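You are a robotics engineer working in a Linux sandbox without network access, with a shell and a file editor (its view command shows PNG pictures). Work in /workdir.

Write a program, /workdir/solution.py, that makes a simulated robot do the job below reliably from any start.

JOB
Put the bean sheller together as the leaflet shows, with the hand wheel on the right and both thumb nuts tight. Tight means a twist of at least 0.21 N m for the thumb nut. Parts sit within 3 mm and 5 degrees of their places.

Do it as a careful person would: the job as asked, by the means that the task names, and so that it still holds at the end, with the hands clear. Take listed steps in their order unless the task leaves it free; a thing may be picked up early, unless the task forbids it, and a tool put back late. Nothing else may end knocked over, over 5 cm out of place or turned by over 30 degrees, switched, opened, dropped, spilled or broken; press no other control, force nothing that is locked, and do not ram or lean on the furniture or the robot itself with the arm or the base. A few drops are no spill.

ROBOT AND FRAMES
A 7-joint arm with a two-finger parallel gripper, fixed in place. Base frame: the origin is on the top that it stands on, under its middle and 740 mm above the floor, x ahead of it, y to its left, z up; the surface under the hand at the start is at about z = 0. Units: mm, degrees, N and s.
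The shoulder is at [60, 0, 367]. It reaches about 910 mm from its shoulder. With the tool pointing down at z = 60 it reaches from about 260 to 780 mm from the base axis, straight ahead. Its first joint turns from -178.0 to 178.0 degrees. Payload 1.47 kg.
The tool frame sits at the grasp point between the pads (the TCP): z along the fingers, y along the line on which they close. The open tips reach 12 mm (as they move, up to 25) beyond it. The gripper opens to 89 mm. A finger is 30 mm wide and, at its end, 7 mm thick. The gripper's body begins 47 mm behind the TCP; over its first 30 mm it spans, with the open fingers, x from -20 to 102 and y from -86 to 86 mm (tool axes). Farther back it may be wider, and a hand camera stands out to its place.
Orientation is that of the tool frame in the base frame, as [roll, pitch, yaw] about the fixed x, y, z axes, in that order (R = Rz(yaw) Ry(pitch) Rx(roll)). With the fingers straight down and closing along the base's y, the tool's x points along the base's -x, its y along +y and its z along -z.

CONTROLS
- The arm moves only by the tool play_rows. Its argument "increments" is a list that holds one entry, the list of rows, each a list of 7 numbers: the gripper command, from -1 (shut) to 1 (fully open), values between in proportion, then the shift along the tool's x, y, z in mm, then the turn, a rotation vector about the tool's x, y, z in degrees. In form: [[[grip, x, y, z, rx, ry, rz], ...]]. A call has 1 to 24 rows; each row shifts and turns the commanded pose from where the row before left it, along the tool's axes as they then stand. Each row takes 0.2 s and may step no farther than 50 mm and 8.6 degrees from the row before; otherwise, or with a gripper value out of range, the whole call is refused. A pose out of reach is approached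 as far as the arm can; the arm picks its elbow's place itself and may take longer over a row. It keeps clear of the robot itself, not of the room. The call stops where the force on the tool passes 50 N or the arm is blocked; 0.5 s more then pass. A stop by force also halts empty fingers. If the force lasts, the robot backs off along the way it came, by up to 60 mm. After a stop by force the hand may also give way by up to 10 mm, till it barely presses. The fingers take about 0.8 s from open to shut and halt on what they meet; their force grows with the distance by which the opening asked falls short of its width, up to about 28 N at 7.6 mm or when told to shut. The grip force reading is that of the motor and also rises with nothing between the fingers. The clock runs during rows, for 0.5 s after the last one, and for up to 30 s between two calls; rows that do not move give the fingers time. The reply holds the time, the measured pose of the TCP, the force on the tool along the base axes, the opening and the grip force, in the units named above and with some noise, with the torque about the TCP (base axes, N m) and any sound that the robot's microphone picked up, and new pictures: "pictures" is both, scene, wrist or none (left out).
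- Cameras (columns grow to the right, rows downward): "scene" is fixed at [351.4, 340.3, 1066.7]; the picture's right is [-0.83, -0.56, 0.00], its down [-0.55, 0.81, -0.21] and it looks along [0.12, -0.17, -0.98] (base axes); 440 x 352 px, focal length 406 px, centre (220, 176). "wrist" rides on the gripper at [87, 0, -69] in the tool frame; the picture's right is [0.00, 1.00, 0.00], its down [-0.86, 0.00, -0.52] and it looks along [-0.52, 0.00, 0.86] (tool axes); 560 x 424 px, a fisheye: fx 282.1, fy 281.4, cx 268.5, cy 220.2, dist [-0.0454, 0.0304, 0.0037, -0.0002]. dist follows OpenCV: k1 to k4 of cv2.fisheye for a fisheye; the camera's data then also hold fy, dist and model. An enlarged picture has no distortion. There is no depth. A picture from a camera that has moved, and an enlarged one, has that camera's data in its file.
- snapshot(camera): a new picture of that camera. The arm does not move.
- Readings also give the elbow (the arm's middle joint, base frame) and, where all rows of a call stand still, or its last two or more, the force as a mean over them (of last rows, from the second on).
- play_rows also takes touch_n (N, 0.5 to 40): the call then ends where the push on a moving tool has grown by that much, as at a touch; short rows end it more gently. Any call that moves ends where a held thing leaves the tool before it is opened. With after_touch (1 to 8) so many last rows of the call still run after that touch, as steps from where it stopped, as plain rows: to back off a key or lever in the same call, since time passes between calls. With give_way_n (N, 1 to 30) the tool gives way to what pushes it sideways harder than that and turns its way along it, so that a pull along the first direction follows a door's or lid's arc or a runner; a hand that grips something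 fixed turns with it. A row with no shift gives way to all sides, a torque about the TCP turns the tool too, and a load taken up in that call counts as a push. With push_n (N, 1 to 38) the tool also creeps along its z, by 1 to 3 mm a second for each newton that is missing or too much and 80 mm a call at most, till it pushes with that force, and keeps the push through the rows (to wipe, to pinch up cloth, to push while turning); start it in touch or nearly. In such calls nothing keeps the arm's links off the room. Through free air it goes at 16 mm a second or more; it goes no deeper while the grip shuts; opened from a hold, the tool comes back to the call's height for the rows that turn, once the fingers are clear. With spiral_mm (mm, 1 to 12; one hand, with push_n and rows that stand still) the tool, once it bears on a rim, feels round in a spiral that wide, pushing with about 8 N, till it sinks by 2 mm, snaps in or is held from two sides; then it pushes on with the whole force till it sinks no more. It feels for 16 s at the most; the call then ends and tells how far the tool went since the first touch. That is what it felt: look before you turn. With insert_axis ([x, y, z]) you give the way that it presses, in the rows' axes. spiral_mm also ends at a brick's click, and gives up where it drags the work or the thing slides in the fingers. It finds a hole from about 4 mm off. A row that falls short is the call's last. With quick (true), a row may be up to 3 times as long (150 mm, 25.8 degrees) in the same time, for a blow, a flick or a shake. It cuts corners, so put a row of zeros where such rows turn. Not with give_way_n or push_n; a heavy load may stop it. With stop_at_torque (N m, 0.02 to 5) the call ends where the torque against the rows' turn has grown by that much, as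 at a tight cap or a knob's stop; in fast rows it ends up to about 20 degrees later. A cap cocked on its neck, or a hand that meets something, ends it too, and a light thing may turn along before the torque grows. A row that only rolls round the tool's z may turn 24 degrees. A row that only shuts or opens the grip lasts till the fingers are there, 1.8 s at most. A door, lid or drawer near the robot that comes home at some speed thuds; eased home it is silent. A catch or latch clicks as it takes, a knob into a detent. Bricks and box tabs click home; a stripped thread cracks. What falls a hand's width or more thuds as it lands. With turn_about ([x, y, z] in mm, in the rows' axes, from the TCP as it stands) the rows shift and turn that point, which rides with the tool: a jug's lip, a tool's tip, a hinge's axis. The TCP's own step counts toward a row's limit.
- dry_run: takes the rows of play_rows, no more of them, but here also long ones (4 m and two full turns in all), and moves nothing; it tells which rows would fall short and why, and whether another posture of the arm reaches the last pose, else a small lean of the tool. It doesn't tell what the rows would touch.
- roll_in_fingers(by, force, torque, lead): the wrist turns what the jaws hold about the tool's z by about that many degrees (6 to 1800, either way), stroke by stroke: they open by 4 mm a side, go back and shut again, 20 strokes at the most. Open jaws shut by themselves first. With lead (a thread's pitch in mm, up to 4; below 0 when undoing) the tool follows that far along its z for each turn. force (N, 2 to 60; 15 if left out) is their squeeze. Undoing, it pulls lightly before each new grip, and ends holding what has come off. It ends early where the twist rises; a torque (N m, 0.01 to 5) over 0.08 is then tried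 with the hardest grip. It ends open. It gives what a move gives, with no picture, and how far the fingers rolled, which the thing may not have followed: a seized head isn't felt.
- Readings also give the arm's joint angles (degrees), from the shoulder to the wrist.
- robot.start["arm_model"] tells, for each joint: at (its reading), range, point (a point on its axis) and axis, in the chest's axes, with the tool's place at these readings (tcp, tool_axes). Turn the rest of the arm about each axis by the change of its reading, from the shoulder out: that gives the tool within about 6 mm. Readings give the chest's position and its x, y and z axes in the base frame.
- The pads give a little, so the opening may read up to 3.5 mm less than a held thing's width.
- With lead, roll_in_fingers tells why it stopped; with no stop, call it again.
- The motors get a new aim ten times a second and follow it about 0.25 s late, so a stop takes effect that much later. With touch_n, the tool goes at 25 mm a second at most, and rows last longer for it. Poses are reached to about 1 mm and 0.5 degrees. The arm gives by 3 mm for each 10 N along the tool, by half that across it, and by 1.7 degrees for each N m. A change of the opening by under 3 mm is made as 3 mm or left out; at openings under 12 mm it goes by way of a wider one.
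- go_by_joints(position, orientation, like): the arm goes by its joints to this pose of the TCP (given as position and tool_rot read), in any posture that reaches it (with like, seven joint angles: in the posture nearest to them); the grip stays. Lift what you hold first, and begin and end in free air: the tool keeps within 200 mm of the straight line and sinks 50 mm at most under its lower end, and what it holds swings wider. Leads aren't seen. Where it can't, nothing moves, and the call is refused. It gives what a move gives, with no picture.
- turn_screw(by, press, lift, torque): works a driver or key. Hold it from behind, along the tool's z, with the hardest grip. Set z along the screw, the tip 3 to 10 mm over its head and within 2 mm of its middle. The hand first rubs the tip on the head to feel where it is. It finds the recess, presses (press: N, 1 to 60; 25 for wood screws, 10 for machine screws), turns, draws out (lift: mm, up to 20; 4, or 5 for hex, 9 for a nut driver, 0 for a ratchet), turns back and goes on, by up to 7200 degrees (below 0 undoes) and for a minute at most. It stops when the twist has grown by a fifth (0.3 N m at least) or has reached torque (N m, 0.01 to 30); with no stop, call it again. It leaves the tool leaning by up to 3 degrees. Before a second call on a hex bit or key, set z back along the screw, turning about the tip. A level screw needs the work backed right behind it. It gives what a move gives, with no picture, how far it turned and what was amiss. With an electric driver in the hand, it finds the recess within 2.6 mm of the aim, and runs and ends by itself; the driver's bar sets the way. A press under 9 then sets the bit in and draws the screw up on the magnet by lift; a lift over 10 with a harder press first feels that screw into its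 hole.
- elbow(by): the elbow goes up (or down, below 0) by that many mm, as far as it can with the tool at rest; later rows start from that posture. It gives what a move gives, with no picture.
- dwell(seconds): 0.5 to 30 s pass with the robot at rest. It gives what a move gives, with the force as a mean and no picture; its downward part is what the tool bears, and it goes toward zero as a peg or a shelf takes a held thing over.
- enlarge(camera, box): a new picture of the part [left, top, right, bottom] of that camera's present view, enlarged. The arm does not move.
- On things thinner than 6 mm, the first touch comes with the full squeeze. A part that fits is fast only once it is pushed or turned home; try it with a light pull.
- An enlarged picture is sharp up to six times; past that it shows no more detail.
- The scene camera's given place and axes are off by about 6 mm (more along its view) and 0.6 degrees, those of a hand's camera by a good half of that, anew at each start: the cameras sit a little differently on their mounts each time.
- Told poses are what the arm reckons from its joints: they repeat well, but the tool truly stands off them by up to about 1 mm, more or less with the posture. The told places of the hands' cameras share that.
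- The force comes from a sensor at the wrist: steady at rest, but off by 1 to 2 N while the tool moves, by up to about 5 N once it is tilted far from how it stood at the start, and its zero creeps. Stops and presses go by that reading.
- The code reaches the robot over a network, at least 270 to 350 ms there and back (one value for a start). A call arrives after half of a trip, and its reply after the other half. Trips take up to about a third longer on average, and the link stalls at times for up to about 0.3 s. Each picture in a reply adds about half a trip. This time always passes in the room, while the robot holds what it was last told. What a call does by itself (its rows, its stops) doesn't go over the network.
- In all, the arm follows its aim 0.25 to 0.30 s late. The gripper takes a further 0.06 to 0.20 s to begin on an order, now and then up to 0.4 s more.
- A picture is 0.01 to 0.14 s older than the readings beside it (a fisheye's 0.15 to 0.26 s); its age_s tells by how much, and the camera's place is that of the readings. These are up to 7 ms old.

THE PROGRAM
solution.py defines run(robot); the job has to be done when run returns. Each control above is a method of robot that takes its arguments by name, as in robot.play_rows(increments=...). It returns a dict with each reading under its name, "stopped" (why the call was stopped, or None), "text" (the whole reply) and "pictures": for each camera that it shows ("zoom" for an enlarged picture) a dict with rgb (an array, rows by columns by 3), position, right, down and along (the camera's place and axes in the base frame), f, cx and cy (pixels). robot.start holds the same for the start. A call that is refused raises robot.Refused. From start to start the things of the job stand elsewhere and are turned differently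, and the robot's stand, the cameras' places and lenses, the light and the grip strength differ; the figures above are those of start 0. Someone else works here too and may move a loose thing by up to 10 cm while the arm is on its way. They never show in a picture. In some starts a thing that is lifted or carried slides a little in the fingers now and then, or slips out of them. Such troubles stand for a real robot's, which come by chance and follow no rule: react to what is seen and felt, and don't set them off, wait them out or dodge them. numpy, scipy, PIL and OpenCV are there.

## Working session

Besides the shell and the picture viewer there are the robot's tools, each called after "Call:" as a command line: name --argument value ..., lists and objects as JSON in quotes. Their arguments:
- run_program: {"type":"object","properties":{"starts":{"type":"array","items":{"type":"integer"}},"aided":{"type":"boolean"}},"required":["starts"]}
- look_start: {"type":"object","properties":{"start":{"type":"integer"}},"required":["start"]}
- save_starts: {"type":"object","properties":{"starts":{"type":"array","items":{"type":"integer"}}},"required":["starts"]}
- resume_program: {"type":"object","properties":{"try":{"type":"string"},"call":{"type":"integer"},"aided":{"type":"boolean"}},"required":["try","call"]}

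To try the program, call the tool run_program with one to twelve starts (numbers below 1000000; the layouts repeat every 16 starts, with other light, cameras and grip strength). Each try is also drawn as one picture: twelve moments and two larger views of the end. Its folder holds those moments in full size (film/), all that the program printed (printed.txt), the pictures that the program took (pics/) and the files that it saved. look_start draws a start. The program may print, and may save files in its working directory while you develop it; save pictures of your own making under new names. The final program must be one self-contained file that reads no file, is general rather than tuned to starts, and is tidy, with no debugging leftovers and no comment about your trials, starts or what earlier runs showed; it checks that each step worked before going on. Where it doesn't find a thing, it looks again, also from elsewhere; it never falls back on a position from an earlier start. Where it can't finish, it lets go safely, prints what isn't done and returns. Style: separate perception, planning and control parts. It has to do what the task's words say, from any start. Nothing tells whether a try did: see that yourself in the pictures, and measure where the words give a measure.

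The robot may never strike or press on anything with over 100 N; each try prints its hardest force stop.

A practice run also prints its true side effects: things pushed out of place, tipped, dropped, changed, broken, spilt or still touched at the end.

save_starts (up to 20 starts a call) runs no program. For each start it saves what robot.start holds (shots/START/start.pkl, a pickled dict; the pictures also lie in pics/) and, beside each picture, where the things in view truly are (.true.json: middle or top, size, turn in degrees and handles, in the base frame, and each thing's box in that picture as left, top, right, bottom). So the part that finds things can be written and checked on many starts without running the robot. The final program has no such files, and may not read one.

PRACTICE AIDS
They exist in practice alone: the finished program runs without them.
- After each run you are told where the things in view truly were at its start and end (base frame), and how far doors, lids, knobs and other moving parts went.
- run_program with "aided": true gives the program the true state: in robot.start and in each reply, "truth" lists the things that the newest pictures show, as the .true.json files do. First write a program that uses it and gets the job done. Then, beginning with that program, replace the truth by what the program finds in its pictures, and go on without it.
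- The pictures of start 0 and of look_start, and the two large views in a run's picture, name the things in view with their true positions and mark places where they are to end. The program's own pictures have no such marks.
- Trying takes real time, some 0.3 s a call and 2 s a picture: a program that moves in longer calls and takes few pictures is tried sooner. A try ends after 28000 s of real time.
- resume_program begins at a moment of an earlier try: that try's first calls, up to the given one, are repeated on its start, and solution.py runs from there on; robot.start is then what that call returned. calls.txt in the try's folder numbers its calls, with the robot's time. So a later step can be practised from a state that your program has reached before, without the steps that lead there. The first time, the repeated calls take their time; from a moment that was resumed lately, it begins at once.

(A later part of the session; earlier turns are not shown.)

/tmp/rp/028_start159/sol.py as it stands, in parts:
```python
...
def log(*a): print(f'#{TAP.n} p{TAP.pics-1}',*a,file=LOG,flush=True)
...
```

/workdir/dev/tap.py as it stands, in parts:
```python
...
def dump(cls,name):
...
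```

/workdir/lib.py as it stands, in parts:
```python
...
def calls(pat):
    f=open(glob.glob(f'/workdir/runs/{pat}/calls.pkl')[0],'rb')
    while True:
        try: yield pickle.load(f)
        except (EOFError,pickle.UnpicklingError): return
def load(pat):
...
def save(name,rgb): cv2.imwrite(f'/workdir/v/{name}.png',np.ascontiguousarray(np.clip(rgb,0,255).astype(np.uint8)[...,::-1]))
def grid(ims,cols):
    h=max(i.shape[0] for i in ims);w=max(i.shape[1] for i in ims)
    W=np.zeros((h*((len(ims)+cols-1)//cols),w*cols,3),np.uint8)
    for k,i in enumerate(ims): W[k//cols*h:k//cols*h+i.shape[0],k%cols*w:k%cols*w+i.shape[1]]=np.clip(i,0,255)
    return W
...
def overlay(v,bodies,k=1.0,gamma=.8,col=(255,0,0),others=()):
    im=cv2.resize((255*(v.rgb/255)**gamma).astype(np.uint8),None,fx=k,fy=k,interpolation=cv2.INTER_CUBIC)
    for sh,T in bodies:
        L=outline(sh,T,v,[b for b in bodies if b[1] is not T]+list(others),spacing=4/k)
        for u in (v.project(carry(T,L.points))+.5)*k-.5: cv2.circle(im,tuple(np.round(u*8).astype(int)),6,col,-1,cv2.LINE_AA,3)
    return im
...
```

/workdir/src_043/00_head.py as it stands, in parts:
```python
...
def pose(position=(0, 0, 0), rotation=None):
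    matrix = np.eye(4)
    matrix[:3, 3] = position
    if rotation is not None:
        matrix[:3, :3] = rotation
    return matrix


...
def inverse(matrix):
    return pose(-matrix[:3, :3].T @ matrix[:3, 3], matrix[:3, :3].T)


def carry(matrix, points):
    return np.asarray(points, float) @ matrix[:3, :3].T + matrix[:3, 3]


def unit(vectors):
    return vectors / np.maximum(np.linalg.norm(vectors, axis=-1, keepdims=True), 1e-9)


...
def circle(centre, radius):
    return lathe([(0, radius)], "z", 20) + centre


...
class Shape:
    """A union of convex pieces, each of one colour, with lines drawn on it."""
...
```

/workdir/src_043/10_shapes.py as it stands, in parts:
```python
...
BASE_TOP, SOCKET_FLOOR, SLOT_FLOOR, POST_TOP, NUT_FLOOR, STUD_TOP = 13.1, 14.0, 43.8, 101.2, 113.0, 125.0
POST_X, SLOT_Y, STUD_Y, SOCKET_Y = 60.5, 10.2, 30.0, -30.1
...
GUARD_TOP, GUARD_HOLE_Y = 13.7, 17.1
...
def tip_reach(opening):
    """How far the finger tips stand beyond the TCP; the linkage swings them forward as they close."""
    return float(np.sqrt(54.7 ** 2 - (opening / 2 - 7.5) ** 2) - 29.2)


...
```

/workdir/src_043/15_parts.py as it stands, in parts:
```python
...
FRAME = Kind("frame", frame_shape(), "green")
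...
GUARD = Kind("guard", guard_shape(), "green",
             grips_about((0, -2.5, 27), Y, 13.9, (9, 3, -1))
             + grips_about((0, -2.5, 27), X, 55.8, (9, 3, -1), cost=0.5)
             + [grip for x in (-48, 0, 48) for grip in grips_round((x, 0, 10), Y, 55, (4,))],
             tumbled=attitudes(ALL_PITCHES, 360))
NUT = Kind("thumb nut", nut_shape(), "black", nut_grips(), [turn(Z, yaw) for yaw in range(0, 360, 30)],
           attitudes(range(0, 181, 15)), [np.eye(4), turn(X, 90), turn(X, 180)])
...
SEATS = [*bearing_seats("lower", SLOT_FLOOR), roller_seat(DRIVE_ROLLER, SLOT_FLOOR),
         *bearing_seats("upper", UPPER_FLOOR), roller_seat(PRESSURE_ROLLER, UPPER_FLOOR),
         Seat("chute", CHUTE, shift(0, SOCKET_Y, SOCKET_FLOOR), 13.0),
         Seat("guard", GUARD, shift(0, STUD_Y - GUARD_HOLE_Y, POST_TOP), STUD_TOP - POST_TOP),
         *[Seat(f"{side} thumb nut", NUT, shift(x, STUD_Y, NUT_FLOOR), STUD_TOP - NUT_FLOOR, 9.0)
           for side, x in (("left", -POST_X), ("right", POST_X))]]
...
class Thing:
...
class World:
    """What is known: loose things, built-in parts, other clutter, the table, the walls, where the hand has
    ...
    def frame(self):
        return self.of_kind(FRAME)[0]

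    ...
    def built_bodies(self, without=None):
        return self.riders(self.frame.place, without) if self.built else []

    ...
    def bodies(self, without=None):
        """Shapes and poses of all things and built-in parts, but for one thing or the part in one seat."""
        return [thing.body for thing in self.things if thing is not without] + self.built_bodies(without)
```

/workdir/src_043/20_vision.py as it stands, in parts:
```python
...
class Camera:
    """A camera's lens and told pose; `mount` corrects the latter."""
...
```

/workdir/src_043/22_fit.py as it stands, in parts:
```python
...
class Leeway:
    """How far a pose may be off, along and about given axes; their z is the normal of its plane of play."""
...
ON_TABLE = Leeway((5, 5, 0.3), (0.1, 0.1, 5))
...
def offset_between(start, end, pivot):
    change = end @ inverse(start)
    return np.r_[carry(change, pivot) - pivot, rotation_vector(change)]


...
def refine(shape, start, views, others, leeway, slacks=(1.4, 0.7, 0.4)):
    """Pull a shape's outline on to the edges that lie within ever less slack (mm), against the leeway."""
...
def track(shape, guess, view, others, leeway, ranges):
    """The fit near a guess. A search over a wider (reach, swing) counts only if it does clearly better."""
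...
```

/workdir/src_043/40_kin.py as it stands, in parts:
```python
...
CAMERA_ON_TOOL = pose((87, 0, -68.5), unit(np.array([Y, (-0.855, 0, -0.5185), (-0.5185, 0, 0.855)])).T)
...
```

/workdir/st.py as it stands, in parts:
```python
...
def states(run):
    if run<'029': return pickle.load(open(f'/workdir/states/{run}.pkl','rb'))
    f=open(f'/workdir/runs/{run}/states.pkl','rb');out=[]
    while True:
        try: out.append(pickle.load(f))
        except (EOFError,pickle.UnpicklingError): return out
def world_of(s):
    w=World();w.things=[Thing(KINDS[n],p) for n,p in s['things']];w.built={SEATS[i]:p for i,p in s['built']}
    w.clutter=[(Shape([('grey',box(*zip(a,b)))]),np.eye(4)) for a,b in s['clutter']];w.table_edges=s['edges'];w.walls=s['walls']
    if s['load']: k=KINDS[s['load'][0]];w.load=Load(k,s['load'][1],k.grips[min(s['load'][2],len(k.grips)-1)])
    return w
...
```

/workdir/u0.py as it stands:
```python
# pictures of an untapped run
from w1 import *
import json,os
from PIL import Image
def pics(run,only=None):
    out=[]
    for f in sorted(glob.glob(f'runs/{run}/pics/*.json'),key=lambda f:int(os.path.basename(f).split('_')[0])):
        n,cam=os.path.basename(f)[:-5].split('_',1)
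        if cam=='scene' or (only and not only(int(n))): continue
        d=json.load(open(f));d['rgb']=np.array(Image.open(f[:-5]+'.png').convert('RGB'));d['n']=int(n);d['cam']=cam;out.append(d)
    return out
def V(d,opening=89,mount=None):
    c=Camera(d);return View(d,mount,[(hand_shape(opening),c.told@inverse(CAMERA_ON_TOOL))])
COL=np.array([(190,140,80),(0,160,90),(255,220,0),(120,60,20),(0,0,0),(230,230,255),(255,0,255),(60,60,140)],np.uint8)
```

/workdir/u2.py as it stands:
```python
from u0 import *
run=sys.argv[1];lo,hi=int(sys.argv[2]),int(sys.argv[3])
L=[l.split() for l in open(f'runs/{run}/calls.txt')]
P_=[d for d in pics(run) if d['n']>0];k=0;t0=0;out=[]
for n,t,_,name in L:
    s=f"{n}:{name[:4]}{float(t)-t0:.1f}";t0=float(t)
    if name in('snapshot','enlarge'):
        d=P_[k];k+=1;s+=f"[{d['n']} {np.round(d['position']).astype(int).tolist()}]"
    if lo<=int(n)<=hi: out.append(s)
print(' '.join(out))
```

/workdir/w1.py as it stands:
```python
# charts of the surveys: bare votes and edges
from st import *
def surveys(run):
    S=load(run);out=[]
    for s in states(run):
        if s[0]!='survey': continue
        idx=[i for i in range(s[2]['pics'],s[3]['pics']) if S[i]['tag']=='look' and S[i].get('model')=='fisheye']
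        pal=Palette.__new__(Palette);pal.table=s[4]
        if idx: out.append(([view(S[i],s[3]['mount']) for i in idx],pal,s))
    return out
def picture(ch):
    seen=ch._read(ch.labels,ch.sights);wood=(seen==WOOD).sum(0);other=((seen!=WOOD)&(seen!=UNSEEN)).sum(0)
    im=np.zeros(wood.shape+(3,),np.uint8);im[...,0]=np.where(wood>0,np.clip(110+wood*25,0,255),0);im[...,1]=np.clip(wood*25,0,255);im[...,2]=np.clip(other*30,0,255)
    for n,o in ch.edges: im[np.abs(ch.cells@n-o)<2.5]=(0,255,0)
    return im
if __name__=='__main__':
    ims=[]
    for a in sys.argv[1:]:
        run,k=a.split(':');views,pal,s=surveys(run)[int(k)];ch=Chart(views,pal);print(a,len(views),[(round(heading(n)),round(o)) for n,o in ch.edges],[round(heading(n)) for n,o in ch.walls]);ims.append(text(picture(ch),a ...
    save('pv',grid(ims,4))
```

```bash
cd /workdir; cat > u9.py <<'E'
from u0 import *
run='042_start234'
D={d['n']:d for d in pics(run,lambda n:n in (71,75,79,852,856,857,861,873,937,954,960,961,965,986,998,1009,1020,1031,1041,1057))}
mount,F=pickle.load(open('/tmp/m234.pkl','rb'))
def toolof(n):
    d=D[n];p=np.array(d['position']);
    # the enlarged camera is turned; the tool points straight down here
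    a=np.array(d['along']);h=unit(a*[1,1,0]);return p,h
w=World();w.things=[Thing(FRAME,F)]
for s in SEATS[:9]: w.built[s]=s.place
def six(a,b,axes=np.eye(3),pivot=None):
    d=offset_between(a,b,a[:3,3] if pivot is None else pivot);return np.r_[d[:3]@axes,np.degrees(d[3:]@axes)].round(2)
ims=[]
seat=SEATS[9]
def view(n): return V(D[n],27,mount)
def tool(n): return Camera(D[n]).told@inverse(CAMERA_ON_TOOL)
print(tool(960).round(3))
L=inverse(tool(960))@pose(tool(960)[:3,3]+[0,0,-tip_reach(27.9)+5-12])
def fit_load(n):
    global L
    T=tool(n);fit=track(NUT.shape,T@L,view(n),w.bodies(),Leeway((2.5,2.5,.5),(.7,.7,3),T[:3,[2,0,1]]),((0,0),(6,8),(14,30)))
    L=inverse(T)@fit.place;return fit
for n in (954,960): f=fit_load(n);print(n,L[:3,3],L[:3,2],round(f.support,2))
held=lambda n:[(NUT.shape,tool(n)@L)]
fit=track(FRAME.shape,w.frame.place,view(961),w.bodies(w.frame)+held(961),ON_TABLE,((4,0),(9,6)));w.frame.place=fit.place;print('frame',six(F,fit.place,F[:3,:3]),fit.support)
ims.append(overlay(view(961),w.bodies()+held(961),1))
for n in (965,986,998,1009,1020,1031,1041,1057):
    f=fit_load(n)
    fit=refine(FRAME.shape,w.frame.place,[view(n)],w.bodies(w.frame)+held(n),Leeway((1,1,.3),(.03,.03,.1)));w.frame.place=fit.place
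    print(n,L[:3,3],L[:3,2],round(f.support,2),'frame',six(F,fit.place,F[:3,:3]),round(fit.support,2),'nut in seat',(inverse(w.frame.place@seat.place)@tool(n)@L)[:3,3])
    if n in(965,1057): ims.append(overlay(view(n),w.bodies()+held(n),1.5))
save('pv',grid(ims,2))
E
python3 u9.py
```

```text
[[ -0.4   -0.92   0.   427.82]
 [ -0.92   0.4    0.   191.09]
 [ -0.    -0.    -1.   175.97]
 [  0.     0.     0.     1.  ]]
954 [ 1.06 -0.11 37.38] [-0.01 -0.   -1.  ] 0.88
960 [ 1.16 -0.06 37.22] [-0.01 -0.01 -1.  ] 0.87
frame [ 0.04 -1.01  0.07  0.23 -0.05 -0.12] 0.7543362423178822
965 [ 1.03 -0.08 37.37] [-0.01 -0.01 -1.  ] 0.88 frame [ 0.04 -1.01  0.07  0.23 -0.05 -0.12] 0.0 nut in seat [ 0.06 -0.36 18.37]
986 [ 1.15 -0.05 37.35] [-0.01 -0.01 -1.  ] 0.86 frame [ 0.04 -1.01  0.07  0.23 -0.05 -0.12] 0.0 nut in seat [ 0.64 -0.34 18.49]
998 [ 1.28  0.02 37.18] [-0.02 -0.01 -1.  ] 0.86 frame [ 0.04 -1.01  0.07  0.23 -0.05 -0.12] 0.0 nut in seat [ 0.21 -0.12 18.75]
1009 [ 1.32  0.07 37.17] [-0.02 -0.01 -1.  ] 0.86 frame [ 0.04 -1.01  0.07  0.23 -0.05 -0.12] 0.0 nut in seat [ 1.33  0.18 18.66]
1020 [ 1.23  0.03 37.32] [-0.02 -0.01 -1.  ] 0.85 frame [ 0.04 -1.01  0.07  0.23 -0.05 -0.12] 0.0 nut in seat [-0.34 -0.39 18.51]
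1031 [ 1.33 -0.03 37.42] [-0.03 -0.01 -1.  ] 0.86 frame [ 0.04 -1.01  0.07  0.23 -0.05 -0.12] 0.0 nut in seat [-0.14  0.81 18.03]
1041 [ 1.44 -0.   37.27] [-0.03 -0.01 -1.  ] 0.86 frame [ 0.04 -1.01  0.07  0.23 -0.05 -0.12] 0.0 nut in seat [ 0.82 -0.86 18.06]
1057 [ 1.48 -0.   37.31] [-0.03 -0.01 -1.  ] 0.85 frame [ 0.04 -1.01  0.07  0.23 -0.05 -0.12] 0.0 nut in seat [ 2.25 -0.68 18.46]
```

View /workdir/v/pv.png

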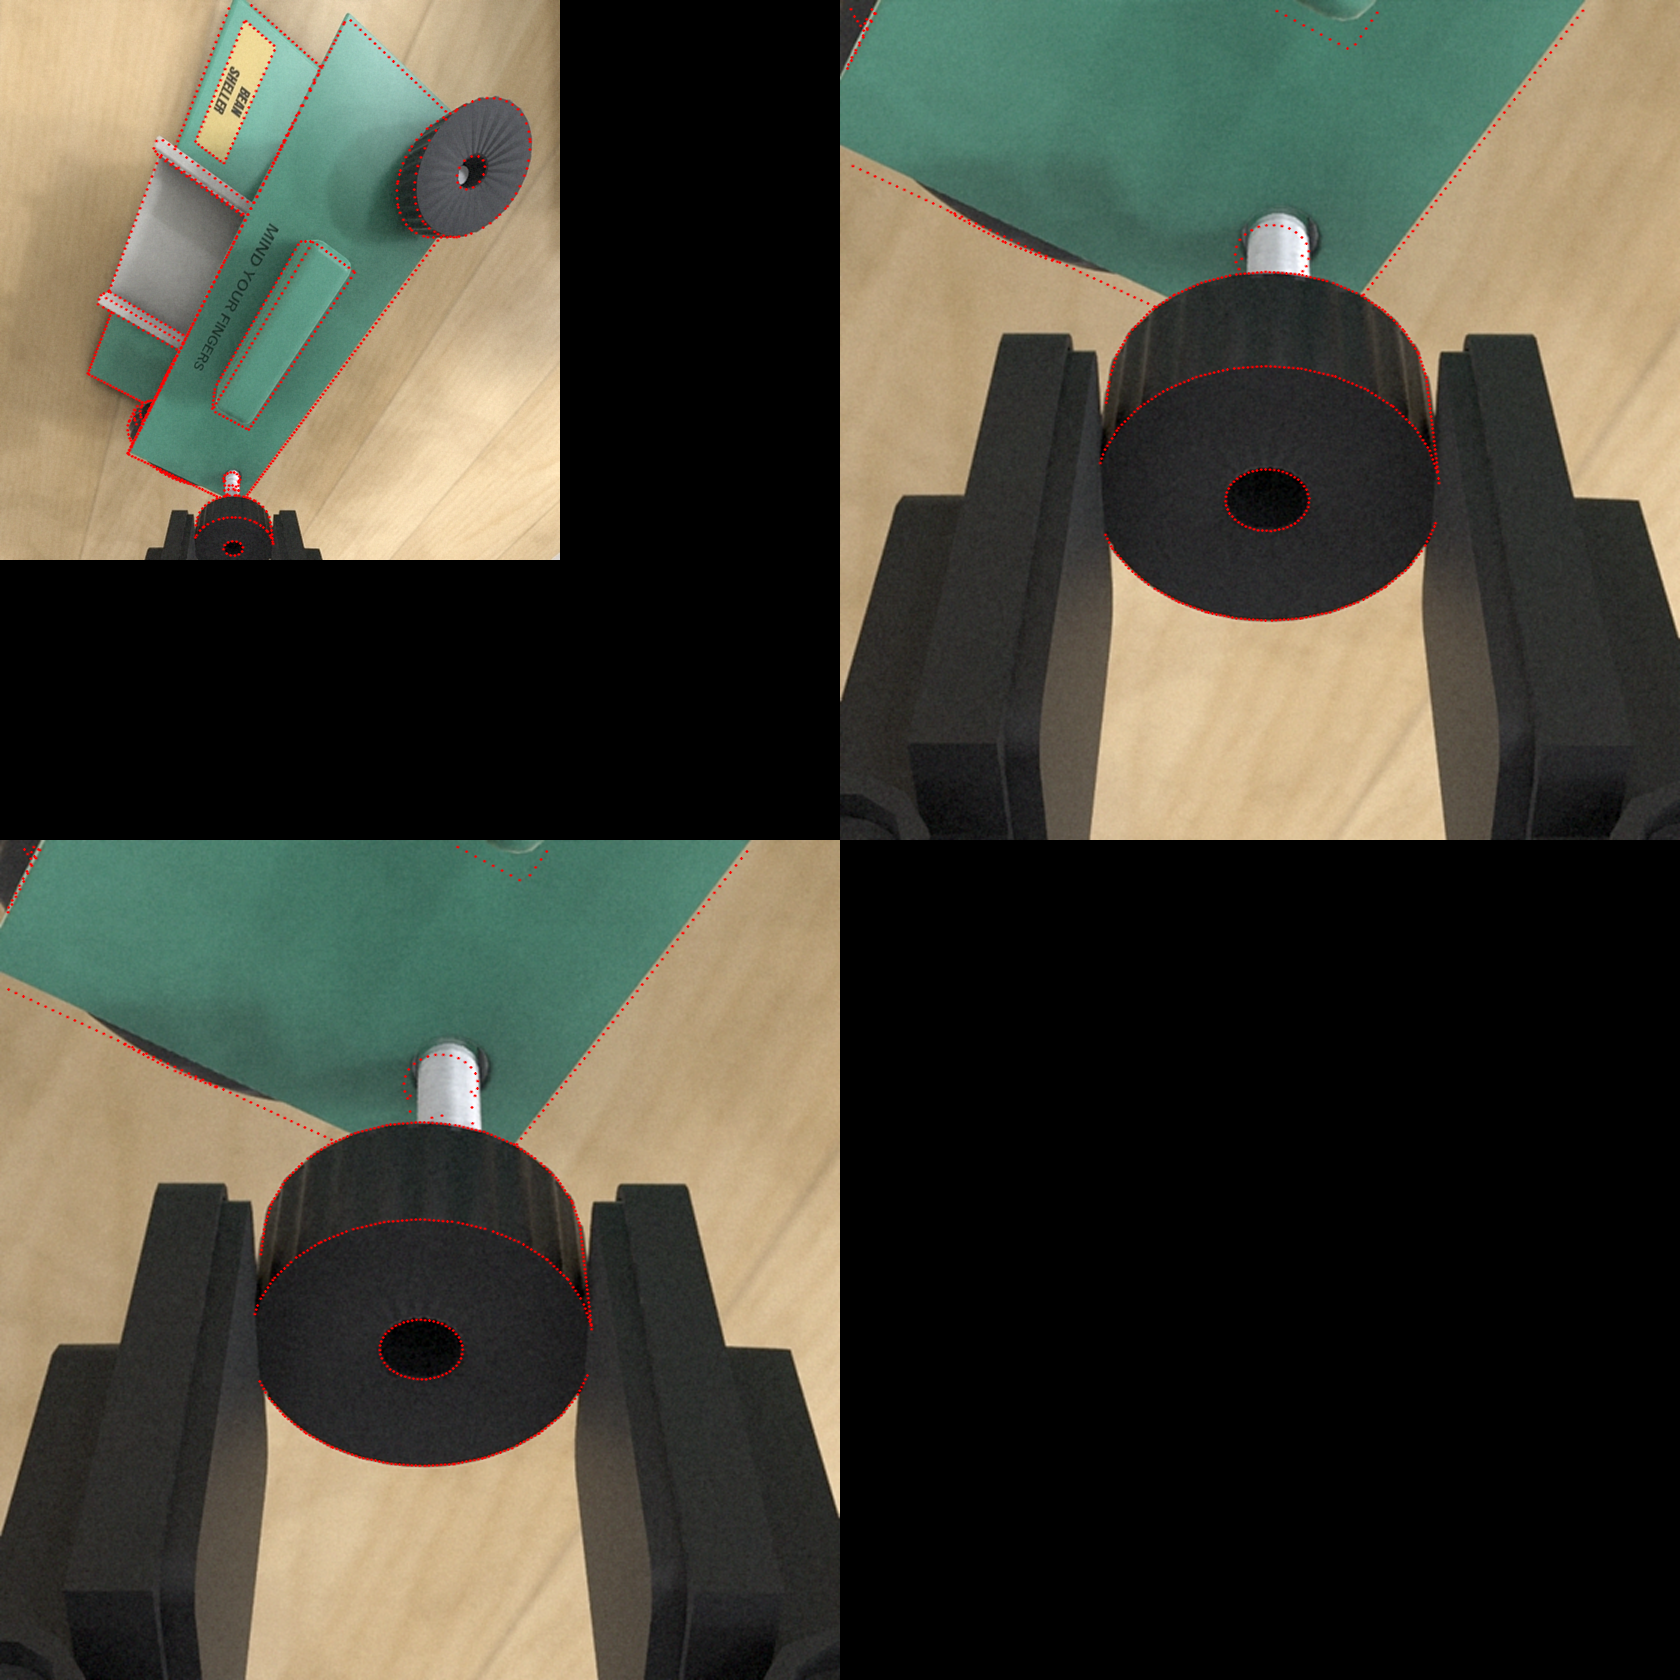

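```bash
cd /workdir; ls runs | tail -60 | tr '\n' ' '; echo; for f in runs/03[3-9]*/log.txt runs/04*/log.txt; do echo -n "$f: "; awk '/SEAT/{s=$4" "$5; if($0~/nut/) printf " | "; n=($0~/nut/)} n&&/ lower /{printf "%s ", ($4=="True"?"Y":"n")} END{print ""}' $f; done 2>/dev/null | tail -60
```

```text
032_start183 032_start184 032_start185 032_start186 032_start187 032_start188 032_start189 033_start190 033_start191 033_start192 033_start193 034_start200 034_start201 034_start202 034_start203 034_start204 034_start206 034_start207 034_start209 035_start205 035_start208 035_start210 035_start211 035_start212 035_start213 035_start214 035_start215 036_start216 036_start217 036_start218 036_start219 036_start220 036_start221 037_start222 037_start223 037_start224 037_start225 037_start226 037_start227 038_start219 039_start219 040_start219 041_start17 041_start219 041_start227 041_start228 041_start229 041_start230 041_start231 041_start232 042_start233 042_start234 042_start235 042_start236 042_start237 042_start238 043_start239 043_start240 043_start241 043_start242 
runs/033_start190/log.txt:  |  | 
runs/033_start191/log.txt:  |  | 
runs/033_start192/log.txt:  |  | 
runs/033_start193/log.txt:  |  | 
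runs/034_start200/log.txt:  | n n Y  | Y 
runs/034_start201/log.txt:  | Y  | Y 
runs/034_start202/log.txt:  | Y  | Y 
runs/034_start203/log.txt:  | Y  | Y 
runs/034_start204/log.txt:  | n Y  | Y 
runs/034_start206/log.txt: 
runs/034_start207/log.txt:  | n Y  | Y 
runs/034_start209/log.txt:  | Y  | n n n Y 
runs/035_start205/log.txt:  | Y  | Y 
runs/035_start208/log.txt:  | Y  | Y 
runs/035_start210/log.txt:  | Y  | Y 
runs/035_start211/log.txt:  | Y  | Y 
runs/035_start212/log.txt:  | Y  | Y 
runs/035_start213/log.txt:  | Y  | n n n Y 
runs/035_start214/log.txt: 
runs/035_start215/log.txt:  | Y  | Y 
runs/039_start219/log.txt: 
runs/040_start219/log.txt: 
runs/041_start17/log.txt:  | n Y  | n n n n n n n n Y 
runs/041_start219/log.txt:  | Y  | Y 
runs/041_start227/log.txt:  | n Y  | Y 
runs/041_start228/log.txt:  | Y  | Y 
runs/041_start229/log.txt:  | Y  | Y 
runs/041_start230/log.txt:  | Y  | Y 
runs/041_start231/log.txt:  | Y  | Y 
runs/041_start232/log.txt:  | Y  | Y 
```

```bash
cd /workdir; python3 u2.py 042_start238 195 560 | fold -w 250; cat runs/042_start238/printed.txt; grep -n "def press_station" -B2 -A32 src/42_plan.py; grep -n "def deepest_push" -A14 src/42_plan.py
```

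```text
195:play1.6 196:play2.0 197:dwel1.4 198:enla0.4[235 [419, 310, 218]] 199:play1.3 200:dwel1.4 201:play1.1 202:play1.1 203:play1.1 204:play1.1 205:play1.0 206:play1.1 207:play1.1 208:play1.0 209:play1.1 210:play1.2 211:play1.1 212:play1.1 213:dwel1.4 2
14:dwel1.4 215:dwel1.4 216:play1.5 217:play1.4 218:play1.6 219:play1.4 220:play1.5 221:play1.4 222:play1.5 223:play1.5 224:play1.5 225:play1.4 226:play1.7 227:play1.1 228:dwel1.3 229:enla0.4[268 [419, 312, 217]] 230:play1.4 231:dwel1.4 232:play1.1 23
3:play1.1 234:play1.1 235:play1.1 236:play1.1 237:play1.1 238:play1.1 239:play1.1 240:play1.1 241:play1.0 242:play1.1 243:play1.1 244:dwel1.3 245:dwel1.4 246:dwel1.3 247:play1.7 248:play1.4 249:play1.5 250:play1.5 251:play1.5 252:play1.4 253:play1.6 
254:play1.5 255:play1.5 256:play1.5 257:play1.3 258:dwel1.4 259:enla0.3[300 [419, 308, 200]] 260:play1.5 261:play1.3 262:play1.4 263:play1.2 264:play1.3 265:play1.3 266:play1.3 267:play1.3 268:play1.3 269:play1.2 270:play1.3 271:play1.4 272:play2.5 2
73:play1.5 274:play1.5 275:play1.5 276:play1.2 277:play1.5 278:dwel1.5 279:enla0.3[321 [418, 308, 233]] 280:enla0.9[322 [418, 308, 233]] 281:go_b4.1 282:play1.3 283:dwel1.3 284:enla0.4[327 [103, 385, 231]] 285:play1.7 286:dwel1.4 287:enla0.3[330 [108
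, 374, 166]] 288:play4.1 289:play1.5 290:play1.2 291:play2.0 292:dwel1.3 293:enla0.3[336 [102, 385, 231]] 294:play1.3 295:go_b2.3 296:dwel1.3 297:enla0.3[340 [434, 190, 230]] 298:enla0.6[341 [434, 190, 230]] 299:play1.5 300:play2.1 301:dwel1.4 302:en
la0.3[346 [434, 190, 201]] 303:play1.3 304:dwel1.4 305:play1.1 306:play1.0 307:play1.1 308:play1.1 309:play1.1 310:play1.1 311:play1.1 312:play1.0 313:play1.1 314:play1.1 315:play1.1 316:play1.0 317:dwel1.4 318:dwel1.3 319:dwel1.3 320:play1.5 321:pla
y1.5 322:play1.5 323:play1.4 324:play1.5 325:play1.5 326:play1.5 327:play1.5 328:play1.5 329:play1.5 330:play1.5 331:play1.6 332:play1.5 333:play1.5 334:play1.4 335:dwel1.3 336:enla0.4[381 [438, 192, 181]] 337:play1.4 338:dwel1.3 339:enla0.3[384 [438
, 192, 192]] 340:play1.4 341:dwel1.3 342:play1.0 343:play1.2 344:play1.0 345:play1.1 346:play1.1 347:play1.1 348:dwel1.3 349:dwel1.4 350:dwel1.3 351:play1.6 352:play1.4 353:play1.5 354:play1.5 355:play1.5 356:play1.4 357:play1.6 358:play1.4 359:play1
.6 360:play1.5 361:play1.5 362:play1.5 363:play1.5 364:play1.5 365:dwel1.4 366:enla0.3[413 [436, 189, 179]] 367:play1.7 368:play1.3 369:play1.3 370:play1.3 371:play1.3 372:play1.2 373:play1.3 374:play1.3 375:play1.4 376:play1.2 377:play1.3 378:play1.
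3 379:play1.2 380:play1.3 381:play1.7 382:play1.3 383:play1.5 384:dwel1.3 385:enla0.4[432 [436, 189, 221]] 386:enla0.8[433 [436, 189, 221]] 387:go_b2.2 388:play1.3 389:play2.1 390:play1.1 391:dwel1.3 392:play1.0 393:play1.3 394:play1.0 395:play1.2 39
6:play1.0 397:play1.8 398:play1.3 399:play1.3 400:play1.3 401:play1.3 402:play1.3 403:play1.9 404:play1.8 405:play1.3 406:play1.1 407:play2.5 408:play1.4 409:play1.3 410:play1.3 411:dwel1.4 412:enla0.4[461 [419, 192, 232]] 413:enla0.8[462 [419, 192, 
232]] 414:play1.7 415:go_b2.2 416:dwel1.3 417:snap0.3[466 [403, 242, 468]] 418:go_b3.7 419:dwel1.4 420:snap0.4[469 [340, 105, 468]] 421:go_b6.0 422:dwel1.4 423:snap0.4[472 [254, 228, 468]] 424:go_b3.3 425:go_b3.2 426:dwel1.3 427:snap0.4[476 [120, 386
, 468]] 428:go_b1.7 429:dwel1.4 430:snap0.4[479 [271, 328, 468]] 431:go_b1.7 432:dwel1.4 433:snap0.4[483 [386, 214, 468]] 434:go_b1.9 435:dwel1.4 436:snap0.4[486 [444, 63, 468]] 437:go_b1.9 438:dwel1.3 439:snap0.3[489 [437, -99, 468]] 440:go_b1.9 441
:dwel1.3 442:snap0.4[492 [364, -244, 468]] 443:go_b1.9 444:dwel1.4 445:snap0.3[495 [238, -346, 468]] 446:go_b2.5 447:dwel1.3 448:snap0.4[498 [82, -388, 468]] 449:go_b1.7 450:dwel1.4 451:snap0.4[501 [-78, -364, 468]] 452:go_b6.1 453:go_b2.1 454:go_b2.
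7 455:dwel1.5 456:enla0.3[507 [392, 304, 398]] 457:go_b6.9 458:dwel1.4 459:enla0.3[510 [340, 104, 283]] 460:enla0.9[511 [340, 104, 283]] 461:go_b3.9 462:play1.4 463:play2.1 464:play1.1 465:dwel1.4 466:play1.1 467:play1.0 468:play1.2 469:play1.1 470:p
lay1.1 471:play2.6 472:play1.3 473:play1.3 474:play1.9 475:play1.3 476:play1.3 477:play2.5 478:play1.7 479:play2.4 480:dwel1.3 481:play1.8 482:play1.5 483:play1.5 484:dwel1.3 485:enla0.4[537 [419, 188, 232]] 486:enla0.9[538 [419, 188, 232]] 487:play1
.7 488:go_b2.1 489:dwel1.3 490:snap0.3[542 [404, 237, 469]] 491:go_b3.7 492:dwel1.4 493:snap0.4[545 [340, 102, 468]] 494:go_b6.0 495:dwel1.4 496:snap0.3[548 [254, 225, 468]] 497:go_b3.4 498:go_b3.1 499:dwel1.3 500:snap0.4[553 [119, 385, 468]] 501:go_
b2.5 502:dwel1.4 503:snap0.3[556 [271, 328, 468]] 504:go_b2.7 505:dwel1.3 506:snap0.5[559 [386, 214, 468]] 507:go_b1.8 508:dwel1.4 509:snap0.4[562 [445, 63, 468]] 510:go_b1.9 511:dwel1.3 512:snap0.4[565 [437, -100, 468]] 513:go_b1.8 514:dwel1.4 515:s
nap0.4[568 [364, -243, 469]] 516:go_b1.7 517:dwel1.5 518:snap0.3[571 [238, -346, 468]] 519:go_b2.5 520:dwel1.4 521:snap0.4[574 [83, -389, 468]] 522:go_b1.7 523:dwel1.4 524:snap0.3[577 [-78, -364, 468]] 525:go_b5.7 526:go_b2.8 527:go_b2.0 528:dwel1.3 
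529:enla0.4[583 [391, 305, 398]] 530:go_b7.1 531:dwel1.3 532:enla0.4[586 [341, 105, 283]] 533:enla0.9[587 [341, 105, 283]] 534:go_b3.6 535:play1.4 536:play2.1 537:play1.1 538:dwel1.4 539:play1.1 540:play1.0 541:play1.1 542:play1.1 543:play1.2 544:pla
y2.8 545:play1.3 546:play1.4 547:play1.9 548:play2.3 549:play1.3 550:play1.3 551:play1.2 552:play1.3 553:play1.7 554:play2.3 555:play1.3 556:dwel1.3 557:play1.3 558:dwel1.3 559:enla0.4[614 [419, 191, 230]] 560:enla1.1[615 [419, 191, 230]]
left lower bearing: the fingers missed the bearing
right lower bearing: it stands 11 mm too high
right lower bearing: it stands 9 mm too high
right lower bearing: it stands 7 mm too high
The bean sheller is assembled and both thumb nuts are tight.
156-
157-
158:def press_station(room, place, near):
159-    """The station at which the finger tips bear on a seated bearing, and their opening; None if there is none.
160-
161-    Shut fingers stand firmest, and lie askew over its notch. Deep in the slot they must be astride the posts.
162-    """
163-    for opening, yaws, leans in ((0, (22, -22, 158, -158), (0,)), (ASTRIDE, (90, -90), (0, -8, 8, -16, 16, -30, 30))):
164-        stations = []
165-        for lean, yaw in itertools.product(leans, yaws):
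166-            tips = place @ shift(z=BEARING_HEIGHT) @ turn(X, lean) @ turn(Z, yaw) @ POINTING_DOWN
167-            tool = shift(z=15 * np.sin(np.radians(abs(lean)))) @ tips @ shift(z=-tip_reach(opening))
168-            if found := station(room, tool, raised(tool, opening), opening):
169-                stations.append((found.cost + 0.2 * abs(lean) + 0.004 * np.abs(found.joints - near).max(), found))
170-        if stations:
171-            return min(stations, key=lambda entry: entry[0])[1], opening
172-    return None, 0
173-
174-
175-def plan_strokes(room, place):
176-    """The station at which the strokes on a thumb nut begin, and how many degrees each may turn."""
177-    grip = place @ shift(z=NUT_TIPS + tip_reach(NUT_OPENING - 7)) @ POINTING_DOWN
178-    middle = room.plainest(np.vstack([postures(grip @ turn(Z, yaw)) for yaw in (0, 180)]) * (1, 1, 1, 1, 1, 1, 0))
179-    if middle is None:
180-        return None, 0
181-    stroke = [np.r_[middle[:6], last] for last in range(-130, 131, 10)]
182-    runs = itertools.groupby(stroke, lambda joints: room.for_hand(forward(joints)[0], NUT_OPENING) > 0)
183-    for run in sorted((list(run) for free, run in runs if free), key=len, reverse=True):
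184-        for first, joints in enumerate(run[:-3]):
185-            tool = forward(joints)[0]
186-            found = station(room, tool, raised(tool, NUT_OPENING), NUT_OPENING, joints)
187-            if found:
188-                return found, 10 * (len(run) - first - 1)
189-    return None, 0
190-
152:def deepest_push(room, tool, load):
153-    """How near to a seated pose the tool may push a part that drags, and so slides back in the fingers."""
154-    free = (height for height in range(-5, 50) if room.for_hand(shift(z=height) @ tool, load.grip.opening) > 0)
155-    return next(free, 50)
156-
157-
158-def press_station(room, place, near):
159-    """The station at which the finger tips bear on a seated bearing, and their opening; None if there is none.
160-
161-    Shut fingers stand firmest, and lie askew over its notch. Deep in the slot they must be astride the posts.
162-    """
163-    for opening, yaws, leans in ((0, (22, -22, 158, -158), (0,)), (ASTRIDE, (90, -90), (0, -8, 8, -16, 16, -30, 30))):
164-        stations = []
165-        for lean, yaw in itertools.product(leans, yaws):
166-            tips = place @ shift(z=BEARING_HEIGHT) @ turn(X, lean) @ turn(Z, yaw) @ POINTING_DOWN
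```

```bash
cd /workdir; cat st.py; ls runs/*/states.pkl | wc -l; ls -la runs/041_start17/; grep -n "nut" -A22 runs/041_start17/log.txt | sed -n '/SEAT left thumb/,$p' | cut -c1-200 | head -70
```

```text
from lib import *
KINDS={k.name:k for k in (FRAME,REST,LEAFLET,BEARING,DRIVE_ROLLER,PRESSURE_ROLLER,CHUTE,GUARD,NUT)}
def states(run):
    if run<'029': return pickle.load(open(f'/workdir/states/{run}.pkl','rb'))
    f=open(f'/workdir/runs/{run}/states.pkl','rb');out=[]
    while True:
        try: out.append(pickle.load(f))
        except (EOFError,pickle.UnpicklingError): return out
def world_of(s):
    w=World();w.things=[Thing(KINDS[n],p) for n,p in s['things']];w.built={SEATS[i]:p for i,p in s['built']}
    w.clutter=[(Shape([('grey',box(*zip(a,b)))]),np.eye(4)) for a,b in s['clutter']];w.table_edges=s['edges'];w.walls=s['walls']
    if s['load']: k=KINDS[s['load'][0]];w.load=Load(k,s['load'][1],k.grips[min(s['load'][2],len(k.grips)-1)])
    return w
def view(p,mount): return View(p,mount,[(hand_shape(round(p['opening'])),p['tool'])])
def six(a,b,axes=np.eye(3),pivot=None):
    d=offset_between(a,b,a[:3,3] if pivot is None else pivot);return np.r_[d[:3]@axes,np.degrees(d[3:]@axes)].round(1)
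def fitim(im,w=500,h=400):
    k=min(w/im.shape[1],h/im.shape[0]);return cv2.resize(im,None,fx=k,fy=k,interpolation=cv2.INTER_AREA)
def text(im,t): cv2.putText(im,t,(5,18),0,.5,(255,0,0),2);return im
44
total 141164
drwxr-xr-x   4 agent agent      4096 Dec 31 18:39 .
drwxr-xr-x 154 agent agent      4096 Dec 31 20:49 ..
-rw-r--r--   1 agent agent 140081964 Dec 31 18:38 calls.pkl
-rw-r--r--   1 agent agent     21402 Jan  1  1970 calls.txt
drwxr-xr-x   2 agent agent      4096 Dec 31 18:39 film
-rw-r--r--   1 agent agent   1446079 Jan  1  1970 film.png
-rw-r--r--   1 agent agent     15677 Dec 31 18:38 log.txt
drwxr-xr-x   2 agent agent     12288 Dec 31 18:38 pics
-rw-r--r--   1 agent agent       107 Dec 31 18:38 printed.txt
-rw-r--r--   1 agent agent    126345 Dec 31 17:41 solution.py
-rw-r--r--   1 agent agent   2813617 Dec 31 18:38 states.pkl
136:#604 p105 SEAT left thumb nut 980.3
137-#605 p105    SWING [ 45.  -2.  -2. 150.   0.  32. -68.] [ 14.  -2.  -1. 145.   0.  37.   6.] [ 26.  -2. -14. 145.  -0.  37.   6.] 0.5 4.8
138:#610 p106   measure thumb nut [ 0.5 -0.2 -0.4 -0.   0.   0.7] [0.83]
139:#613 p107   measure thumb nut [ 0.1  0.2  0.1 -0.   0.   1.3] [0.85]
140-#617 p107   pick [ 446. -123.    9.] lean 0 tilt 0 cost 0.1 spare 19 w 27.9 27.2 [-18.   3.  -0. 142.   0.  35.  79.]
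141-#619 p108   measure_load [ 0.6  0.4 -1.   0.1  0.5 -0.2] [0.88]
142-#623 p108    SWING [  8.  -2.   8. 140.   0.  42.  38.] [ 45.  -2.   6. 139.  -0.  43.  -0.] [ 26.  -2.  24. 139.   1.  43.  -0.] 1.0 1.8
143-#626 p109   measure_load [-1.  -0.6  0.3 -0.1  0.1 -0. ] [0.89]
144-#627 p110   measure frame [ 0.2 -0.7  0.2 -0.2  0.2 -0.2] [0.69, 0.69]
145-#631 p111   align [ 0.4  0.1 -0.1 -0.1  0.  -0.1] [ 0.1  0.3  0.3 -0.   0.  -0.1] [0.89, 0.59]
146-#642 p111   sink_to [ 0.5  0.2 -0.2] 11
147-#643 p111   lower False [-0.1  1.1  9.3 -0.3 -0.1 -0. ] [-0.  0.  0.] [ 50.   6.  -1. 140.   1.  34.  -1.]
148-#646 p112   align [-0.8 -0.2 -0.2  0.2 -2.7 -0.1] [-0.3 -0.1  0.1  0.  -0.   0. ] [0.88, 0.61]
149-#653 p112   sink_to [ 0.3 -0.1 -1.3] 7
150-#654 p112   lower True [-0.1 -0.3  5.  -0.1  0.   0. ] [0. 0. 1.] [ 50.   5.  -0. 144.   0.  29.  -0.]
151-#658 p113   measure frame [ 0.3 -0.2  0.1 -0.1  0.1 -0. ] [0.73]
152-#659 p114   inspect [-0.2  0.   5.2  0.6  0.1  0.6] 0.9 []
153-#716 p114   draw_up 0.36 260
154-#718 p114   tighten
155-#720 p115   measure frame [ 0.  -0.1 -0.2  0.1  0.   0. ] [0.73]
156-#721 p116   inspect [-0.5 -0.4 -1.1 -0.4  0.2 -0.4] 0.84 []
157:#721 p116 SEAT right thumb nut 1178.7
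158-#722 p116    SWING [  38.    6.   12.  142.   -2.   33. -107.] [  62.   -0.  -12.  140.    0.   40. -109.] [  37.   -0.   12.  140.    0.   40. -109.] 0.1 3.9
159:#727 p117   measure thumb nut [-0.8 -0.3 -0.2  0.   0.   2.2] [0.83]
160:#730 p118   measure thumb nut [ 0.3 -0.2 -0.   0.   0.1  1.3] [0.86]
161-#734 p118   pick [323.  34.   9.] lean 0 tilt 0 cost 0.1 spare 14 w 27.9 28.0 [  7. -23.   0. 169.   0.  34.  77.]
162-#736 p119   measure_load [ 0.7  0.1 -1.1  0.1  0.2 -0.2] [0.85]
163-#740 p120   measure_load [-0.2  0.4 -0.1 -0.  -0.1 -0.1] [0.92]
164-#741 p121   measure frame [-0.4  0.8 -0.2 -0.1 -0.1  0. ] [0.77]
165-#745 p122   align [-0.1 -0.   0.2  0.1  0.1 -0.1] [ 0.4  1.  -0.1  0.   0.   0. ] [0.92, 0.74]
166-#751 p122   sink_to [-0.1 -0.2  0.3] 6
167-#752 p122   lower False [-0.2  0.1 10.5 -0.  -0.1 -0.2] [-0. -0.  0.] [ 20.   0.  13. 150.   0.  30.  43.]
168-#755 p123   align [ 0.1 -0.1 -0.1 -0.  -0.3 -0.1] [ 0.5  0.4  0.1 -0.  -0.   0. ] [0.91, 0.87]
169-#761 p123   sink_to [-0.3  0.5  0.2] 6
170-#762 p123   lower False [-0.1  0.8 11.  -0.2  0.1 -0.1] [-0. -0.  0.] [ 20.   0.  13. 150.   0.  31.  43.]
171-#765 p124   align [-0.2 -0.2  0.  -0.  -0.5 -0.1] [-0.1 -0.1  0.1 -0.  -0.   0. ] [0.91, 0.88]
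172-#777 p124   sink_to [-0.1 -0.5 -0.4] 12
173-#778 p124   lower False [-0.4 -0.5 10.6  0.1  0.2  0. ] [-0. -0.  0.] [ 20.  -0.  13. 150.  -0.  30.  44.]
174-#781 p125   align [-0.1  0.2 -0.1 -0.1 -0.2 -0.1] [ 0.1  0.   0.1 -0.  -0.   0. ] [0.93, 0.87]
175-#787 p125   sink_to [ 0.1 -0.2  0.5] 6
176-#788 p125   lower False [-0.6  0.3 10.5 -0.3 -0.5  0.1] [-0.  0.  1.] [ 20.   0.  13. 150.  -2.  30.  45.]
177-#791 p126   align [-0.2  0.1  0.1  0.  -0.2 -0.1] [-0.  -0.  -0.1  0.   0.  -0. ] [0.93, 0.86]
178-#797 p126   sink_to [0.3 0.4 0.3] 6
179-#798 p126   lower False [ 0.6  0.2 11.7 -0.1 -0.1 -0.2] [-0. -0.  1.] [ 20.  -0.  13. 150.  -1.  30.  45.]
180-#801 p127   align [ 0.1 -0.2 -0.2  0.  -0.2 -0.1] [-0.2 -0.2  0.1 -0.  -0.   0. ] [0.92, 0.85]
181-#807 p127   sink_to [-0.3 -0.2  0.3] 6
182-#808 p127   lower False [ 0.3  0.6  9.8 -0.2  0.  -0.1] [-0.  0.  0.] [ 20.  -0.  13. 151.  -1.  29.  45.]
--
189:#851 p129  TROUBLE in bring the thumb nut does not go in
190-#859 p129   put_down [218. 432.   9.] lean 0 tilt 2
191-#901 p142   _best frame 1 [317. 246.  62.] 0.72 0.83 0.67 t0 -> t0 [317. 246.  63.] z-axis 1.0
192-#901 p142   survey 1424.3 lacking [] leaflets ['[527. 167. 134.] z-axis 1.0', '[ 523. -757.  133.] z-axis 1.0'] frame [317. 246.  63.] z-axis 1.0 kept 2 clutter 86 225 walls [(90, -996), (180, -63
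193:#905 p143   measure thumb nut [ 0.3 -0.4 -0.2  0.  -0.   1.8] [0.87]
194:#908 p144   measure thumb nut [-0.   0.  -0.1  0.1 -0.   1.3] [0.89]
195-#912 p144   pick [217. 432.   9.] lean 0 tilt 0 cost 0.1 spare 25 w 27.9 28.0 [ 70.  12.  -0. 130.  -0.  38.  85.]
196-#914 p145   measure_load [-0.7  0.6 -1.2  0.   0.3 -0.2] [0.89]
197-#919 p146   measure_load [ 0.1 -1.   0.4 -0.1 -0.  -0.2] [0.82]
198-#920 p147   measure frame [-1.   0.3  0.3  0.2  0.   0. ] [0.81]
199-#924 p148   align [-0.2  0.1  0.  -0.  -0.1 -0.2] [-0.4 -0.1 -0.  -0.   0.   0. ] [0.81, 0.93]
200-#930 p148   sink_to [ 0.3 -0.1  0.4] 6
201-#931 p148   lower True [-0.1 -0.1  6.3  0.1 -0.1 -0.2] [-0. -0.  1.] [ 58.  -1. -25. 150.  -1.  30. -75.]
202-#935 p149   measure frame [ 0.5  0.2  0.1 -0.  -0.  -0. ] [0.92]
203-#936 p150   inspect [-0.4 -0.6  6.5 -0.3  0.3  0.8] 0.85 []
204-#987 p150   draw_up 0.36 260
205-#989 p150   tighten
206-#991 p151   measure frame [-0.1 -0.4 -0.1  0.1  0.   0.2] [0.84]
207-#992 p152   inspect [-0.3 -0.5  0.5 -0.8 -0.  -0.6] 0.78 []
208-#994 p152 END 1594.7 cpu 126 MB 449
```

```bash
cd /workdir; cat > n1.py <<'E'
# nut attempts: pictures, beliefs and where the nut really stopped
from st import *
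import os,re
out=[]
for f in sorted(glob.glob('runs/*/states.pkl')):
    run=f.split('/')[1]
    if run<'030' or not os.path.exists(f'runs/{run}/calls.pkl'): continue
    S=states(run);A=[i for i,s in enumerate(S) if s[0]=='align' and s[2]['load'] and s[2]['load'][0]=='thumb nut']
    if not A: continue
    lows=[(int(m[1]),m[2]=='True') for m in re.finditer(r'#(\d+) p\d+ +lower (\w+)',open(f'runs/{run}/log.txt').read())]
    P_=load(run);tools={};n=-1
    for name,k,r,tag in calls(run):
        if r is None: continue
        n+=1
        if 'position' in r: tools[n]=pose(r['position'],Rotation.from_euler('xyz',r['tool_rot'],degrees=True).as_matrix())
    for i in A:
        s=S[i];c=s[3]['call'];low=[l for l in lows if l[0]>c]
        if not low or low[0][0]>c+60: continue
        j=i
        while S[j][0]!='measure': j-=1
        out.append(dict(run=run,first=S[i-1][0]=='measure',before=s[2],after=s[3],pic=P_[s[3]['pics']-1],hover=(S[j][2],S[j][3],P_[S[j][3]['pics']-1]),
                        hload=(S[j-1][3],P_[S[j-1][3]['pics']-1]),ok=low[0][1],end=tools[low[0][0]]))
    print(run,len(out),flush=True)
pickle.dump(out,open('nuts.pkl','wb'))
E
python3 n1.py | tail -3; ls -la nuts.pkl
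```

```text
041_start230 97
041_start231 99
041_start232 101
-rw-r--r-- 1 agent agent 231387696 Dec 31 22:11 nuts.pkl
```

```bash
cd /workdir; cat > n2.py <<'E'
from st import *
N=pickle.load(open('nuts.pkl','rb'))
G=SEATS[7].place
gs=GUARD.shape
def studs(): return [('steel',p) for p,c in zip(FRAME.shape.pieces,FRAME.shape.colours) if c=='steel']
holes=[circle((side*POST_X,STUD_Y,POST_TOP+GUARD_TOP),3.7) for side in (-1,1)]
TOP=Shape([('green',carry(G,p)) for p in gs.pieces]+studs(),holes)
PLATE=Shape([('green',carry(G,gs.pieces[0]))]+studs(),holes)
def others(w,st): return [b for s,b in zip(w.built,w.built_bodies()) if s.kind is NUT]+[(NUT.shape,st['tool']@st['load'][1])]
def off(a,F):
    w=world_of(a['after']);nut=(a['end']@w.load.place)[:3,3]
    st=min((carry(F,(x,STUD_Y,STUD_TOP)) for x in (-POST_X,POST_X)),key=lambda p:np.linalg.norm(p-nut))
    return (nut-st)@a['end'][:3,:3]*[1,1,-1]
def est(a,kind):
    w=world_of(a['after']);v=view(a['pic'],a['after']['mount'])
    if kind=='A': return w.frame.place
    hb,ha,hp=a['hover'];F=world_of(ha).frame.place;hv=view(hp,ha['mount'])
    if 'h' in kind: F=refine(PLATE,F,[hv],others(w,ha),Leeway((1.5,1.5,1.5),(.1,.1,.5))).place
    if 'g' in kind: F=refine(PLATE,F,[hv],others(w,ha),Leeway((1.5,1.5,.3),(.05,.05,.5))).place
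    if 'a' in kind: F=refine(PLATE,F,[v],others(w,a['after']),Leeway((1.5,1.5,.3),(.03,.03,.1))).place
    if 'z' in kind: F=refine(PLATE,F,[v],others(w,a['after']),Leeway((1.5,1.5,1.5),(.03,.03,.1))).place
    return F
if __name__=='__main__':
    ks=sys.argv[1:];R={k:np.array([off(a,est(a,k)) for a in N]) for k in ks};ok=np.array([a['ok'] for a in N])
    im=np.full((420,420*len(ks),3),255,np.uint8)
    for i,k in enumerate(ks):
        r=R[k];print(k,'ok mean',r[ok].mean(0),'sd',r[ok].std(0),'| miss radius',np.sort(np.hypot(*r[~ok,:2].T)).round(1),'z',r[~ok,2].mean().round(2),r[~ok,2].std().round(2))
        c=np.array([210+420*i,210])
        for q in (1,2): cv2.circle(im,tuple(c),70*q,(200,200,200),1)
        for p,o in zip(r,ok): cv2.circle(im,tuple((c+70*p[:2]).astype(int)),4,(0,160,0) if o else (255,0,0),-1)
        cv2.putText(im,k,(420*i+5,20),0,.7,(0,0,0),2)
    save('pv',im)
E
python3 n2.py A h ha ga z
```

```text
A ok mean [-0.17 -0.05 -5.74] sd [0.34 0.26 0.85] | miss radius [0.1 0.1 0.2 0.2 0.2 0.3 0.3 0.4 0.4 0.4 0.4 0.4 0.4 0.5 0.5 0.5 0.6 0.6 0.6 0.6 0.6 0.7 0.7 0.8 0.8 1.  1.  1.1 1.4 1.5 1.6 2.1] z -1.75 0.65
h ok mean [ 0.09 -0.13 -4.7 ] sd [1.17 0.65 0.92] | miss radius [0.2 0.2 0.3 0.5 0.6 0.6 0.6 0.7 0.7 0.8 0.8 0.8 0.9 0.9 0.9 0.9 0.9 1.1 1.1 1.1 1.1 1.1 1.4 1.5 1.5 1.7 1.8 1.9 2.  2.1 3.1 3.2] z -0.65 0.86
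ha ok mean [ 0.06 -0.08 -4.65] sd [1.16 0.61 0.8 ] | miss radius [0.1 0.3 0.3 0.4 0.4 0.5 0.6 0.6 0.7 0.7 0.7 0.7 0.7 0.9 0.9 0.9 1.1 1.1 1.2 1.2 1.2 1.4 1.4 1.5 1.6 1.9 2.1 2.1 2.2 2.4 2.8 3.1] z -0.5 0.94
ga ok mean [-0.15 -0.07 -4.99] sd [1.05 0.62 0.75] | miss radius [0.  0.2 0.3 0.3 0.4 0.5 0.6 0.6 0.6 0.7 0.7 0.7 0.7 0.8 0.9 0.9 1.  1.  1.1 1.2 1.2 1.3 1.3 1.4 1.5 2.  2.1 2.1 2.2 2.4 2.9 3. ] z -0.92 0.84
z ok mean [-0.1  -0.08 -4.95] sd [1.16 0.59 1.22] | miss radius [0.  0.3 0.4 0.6 0.6 0.7 0.8 0.9 0.9 0.9 0.9 1.  1.  1.  1.1 1.2 1.2 1.3 1.4 1.5 1.5 1.6 1.8 2.  2.1 2.2 2.5 2.5 2.8 3.2 4.1 5.4] z -0.4 1.28
```

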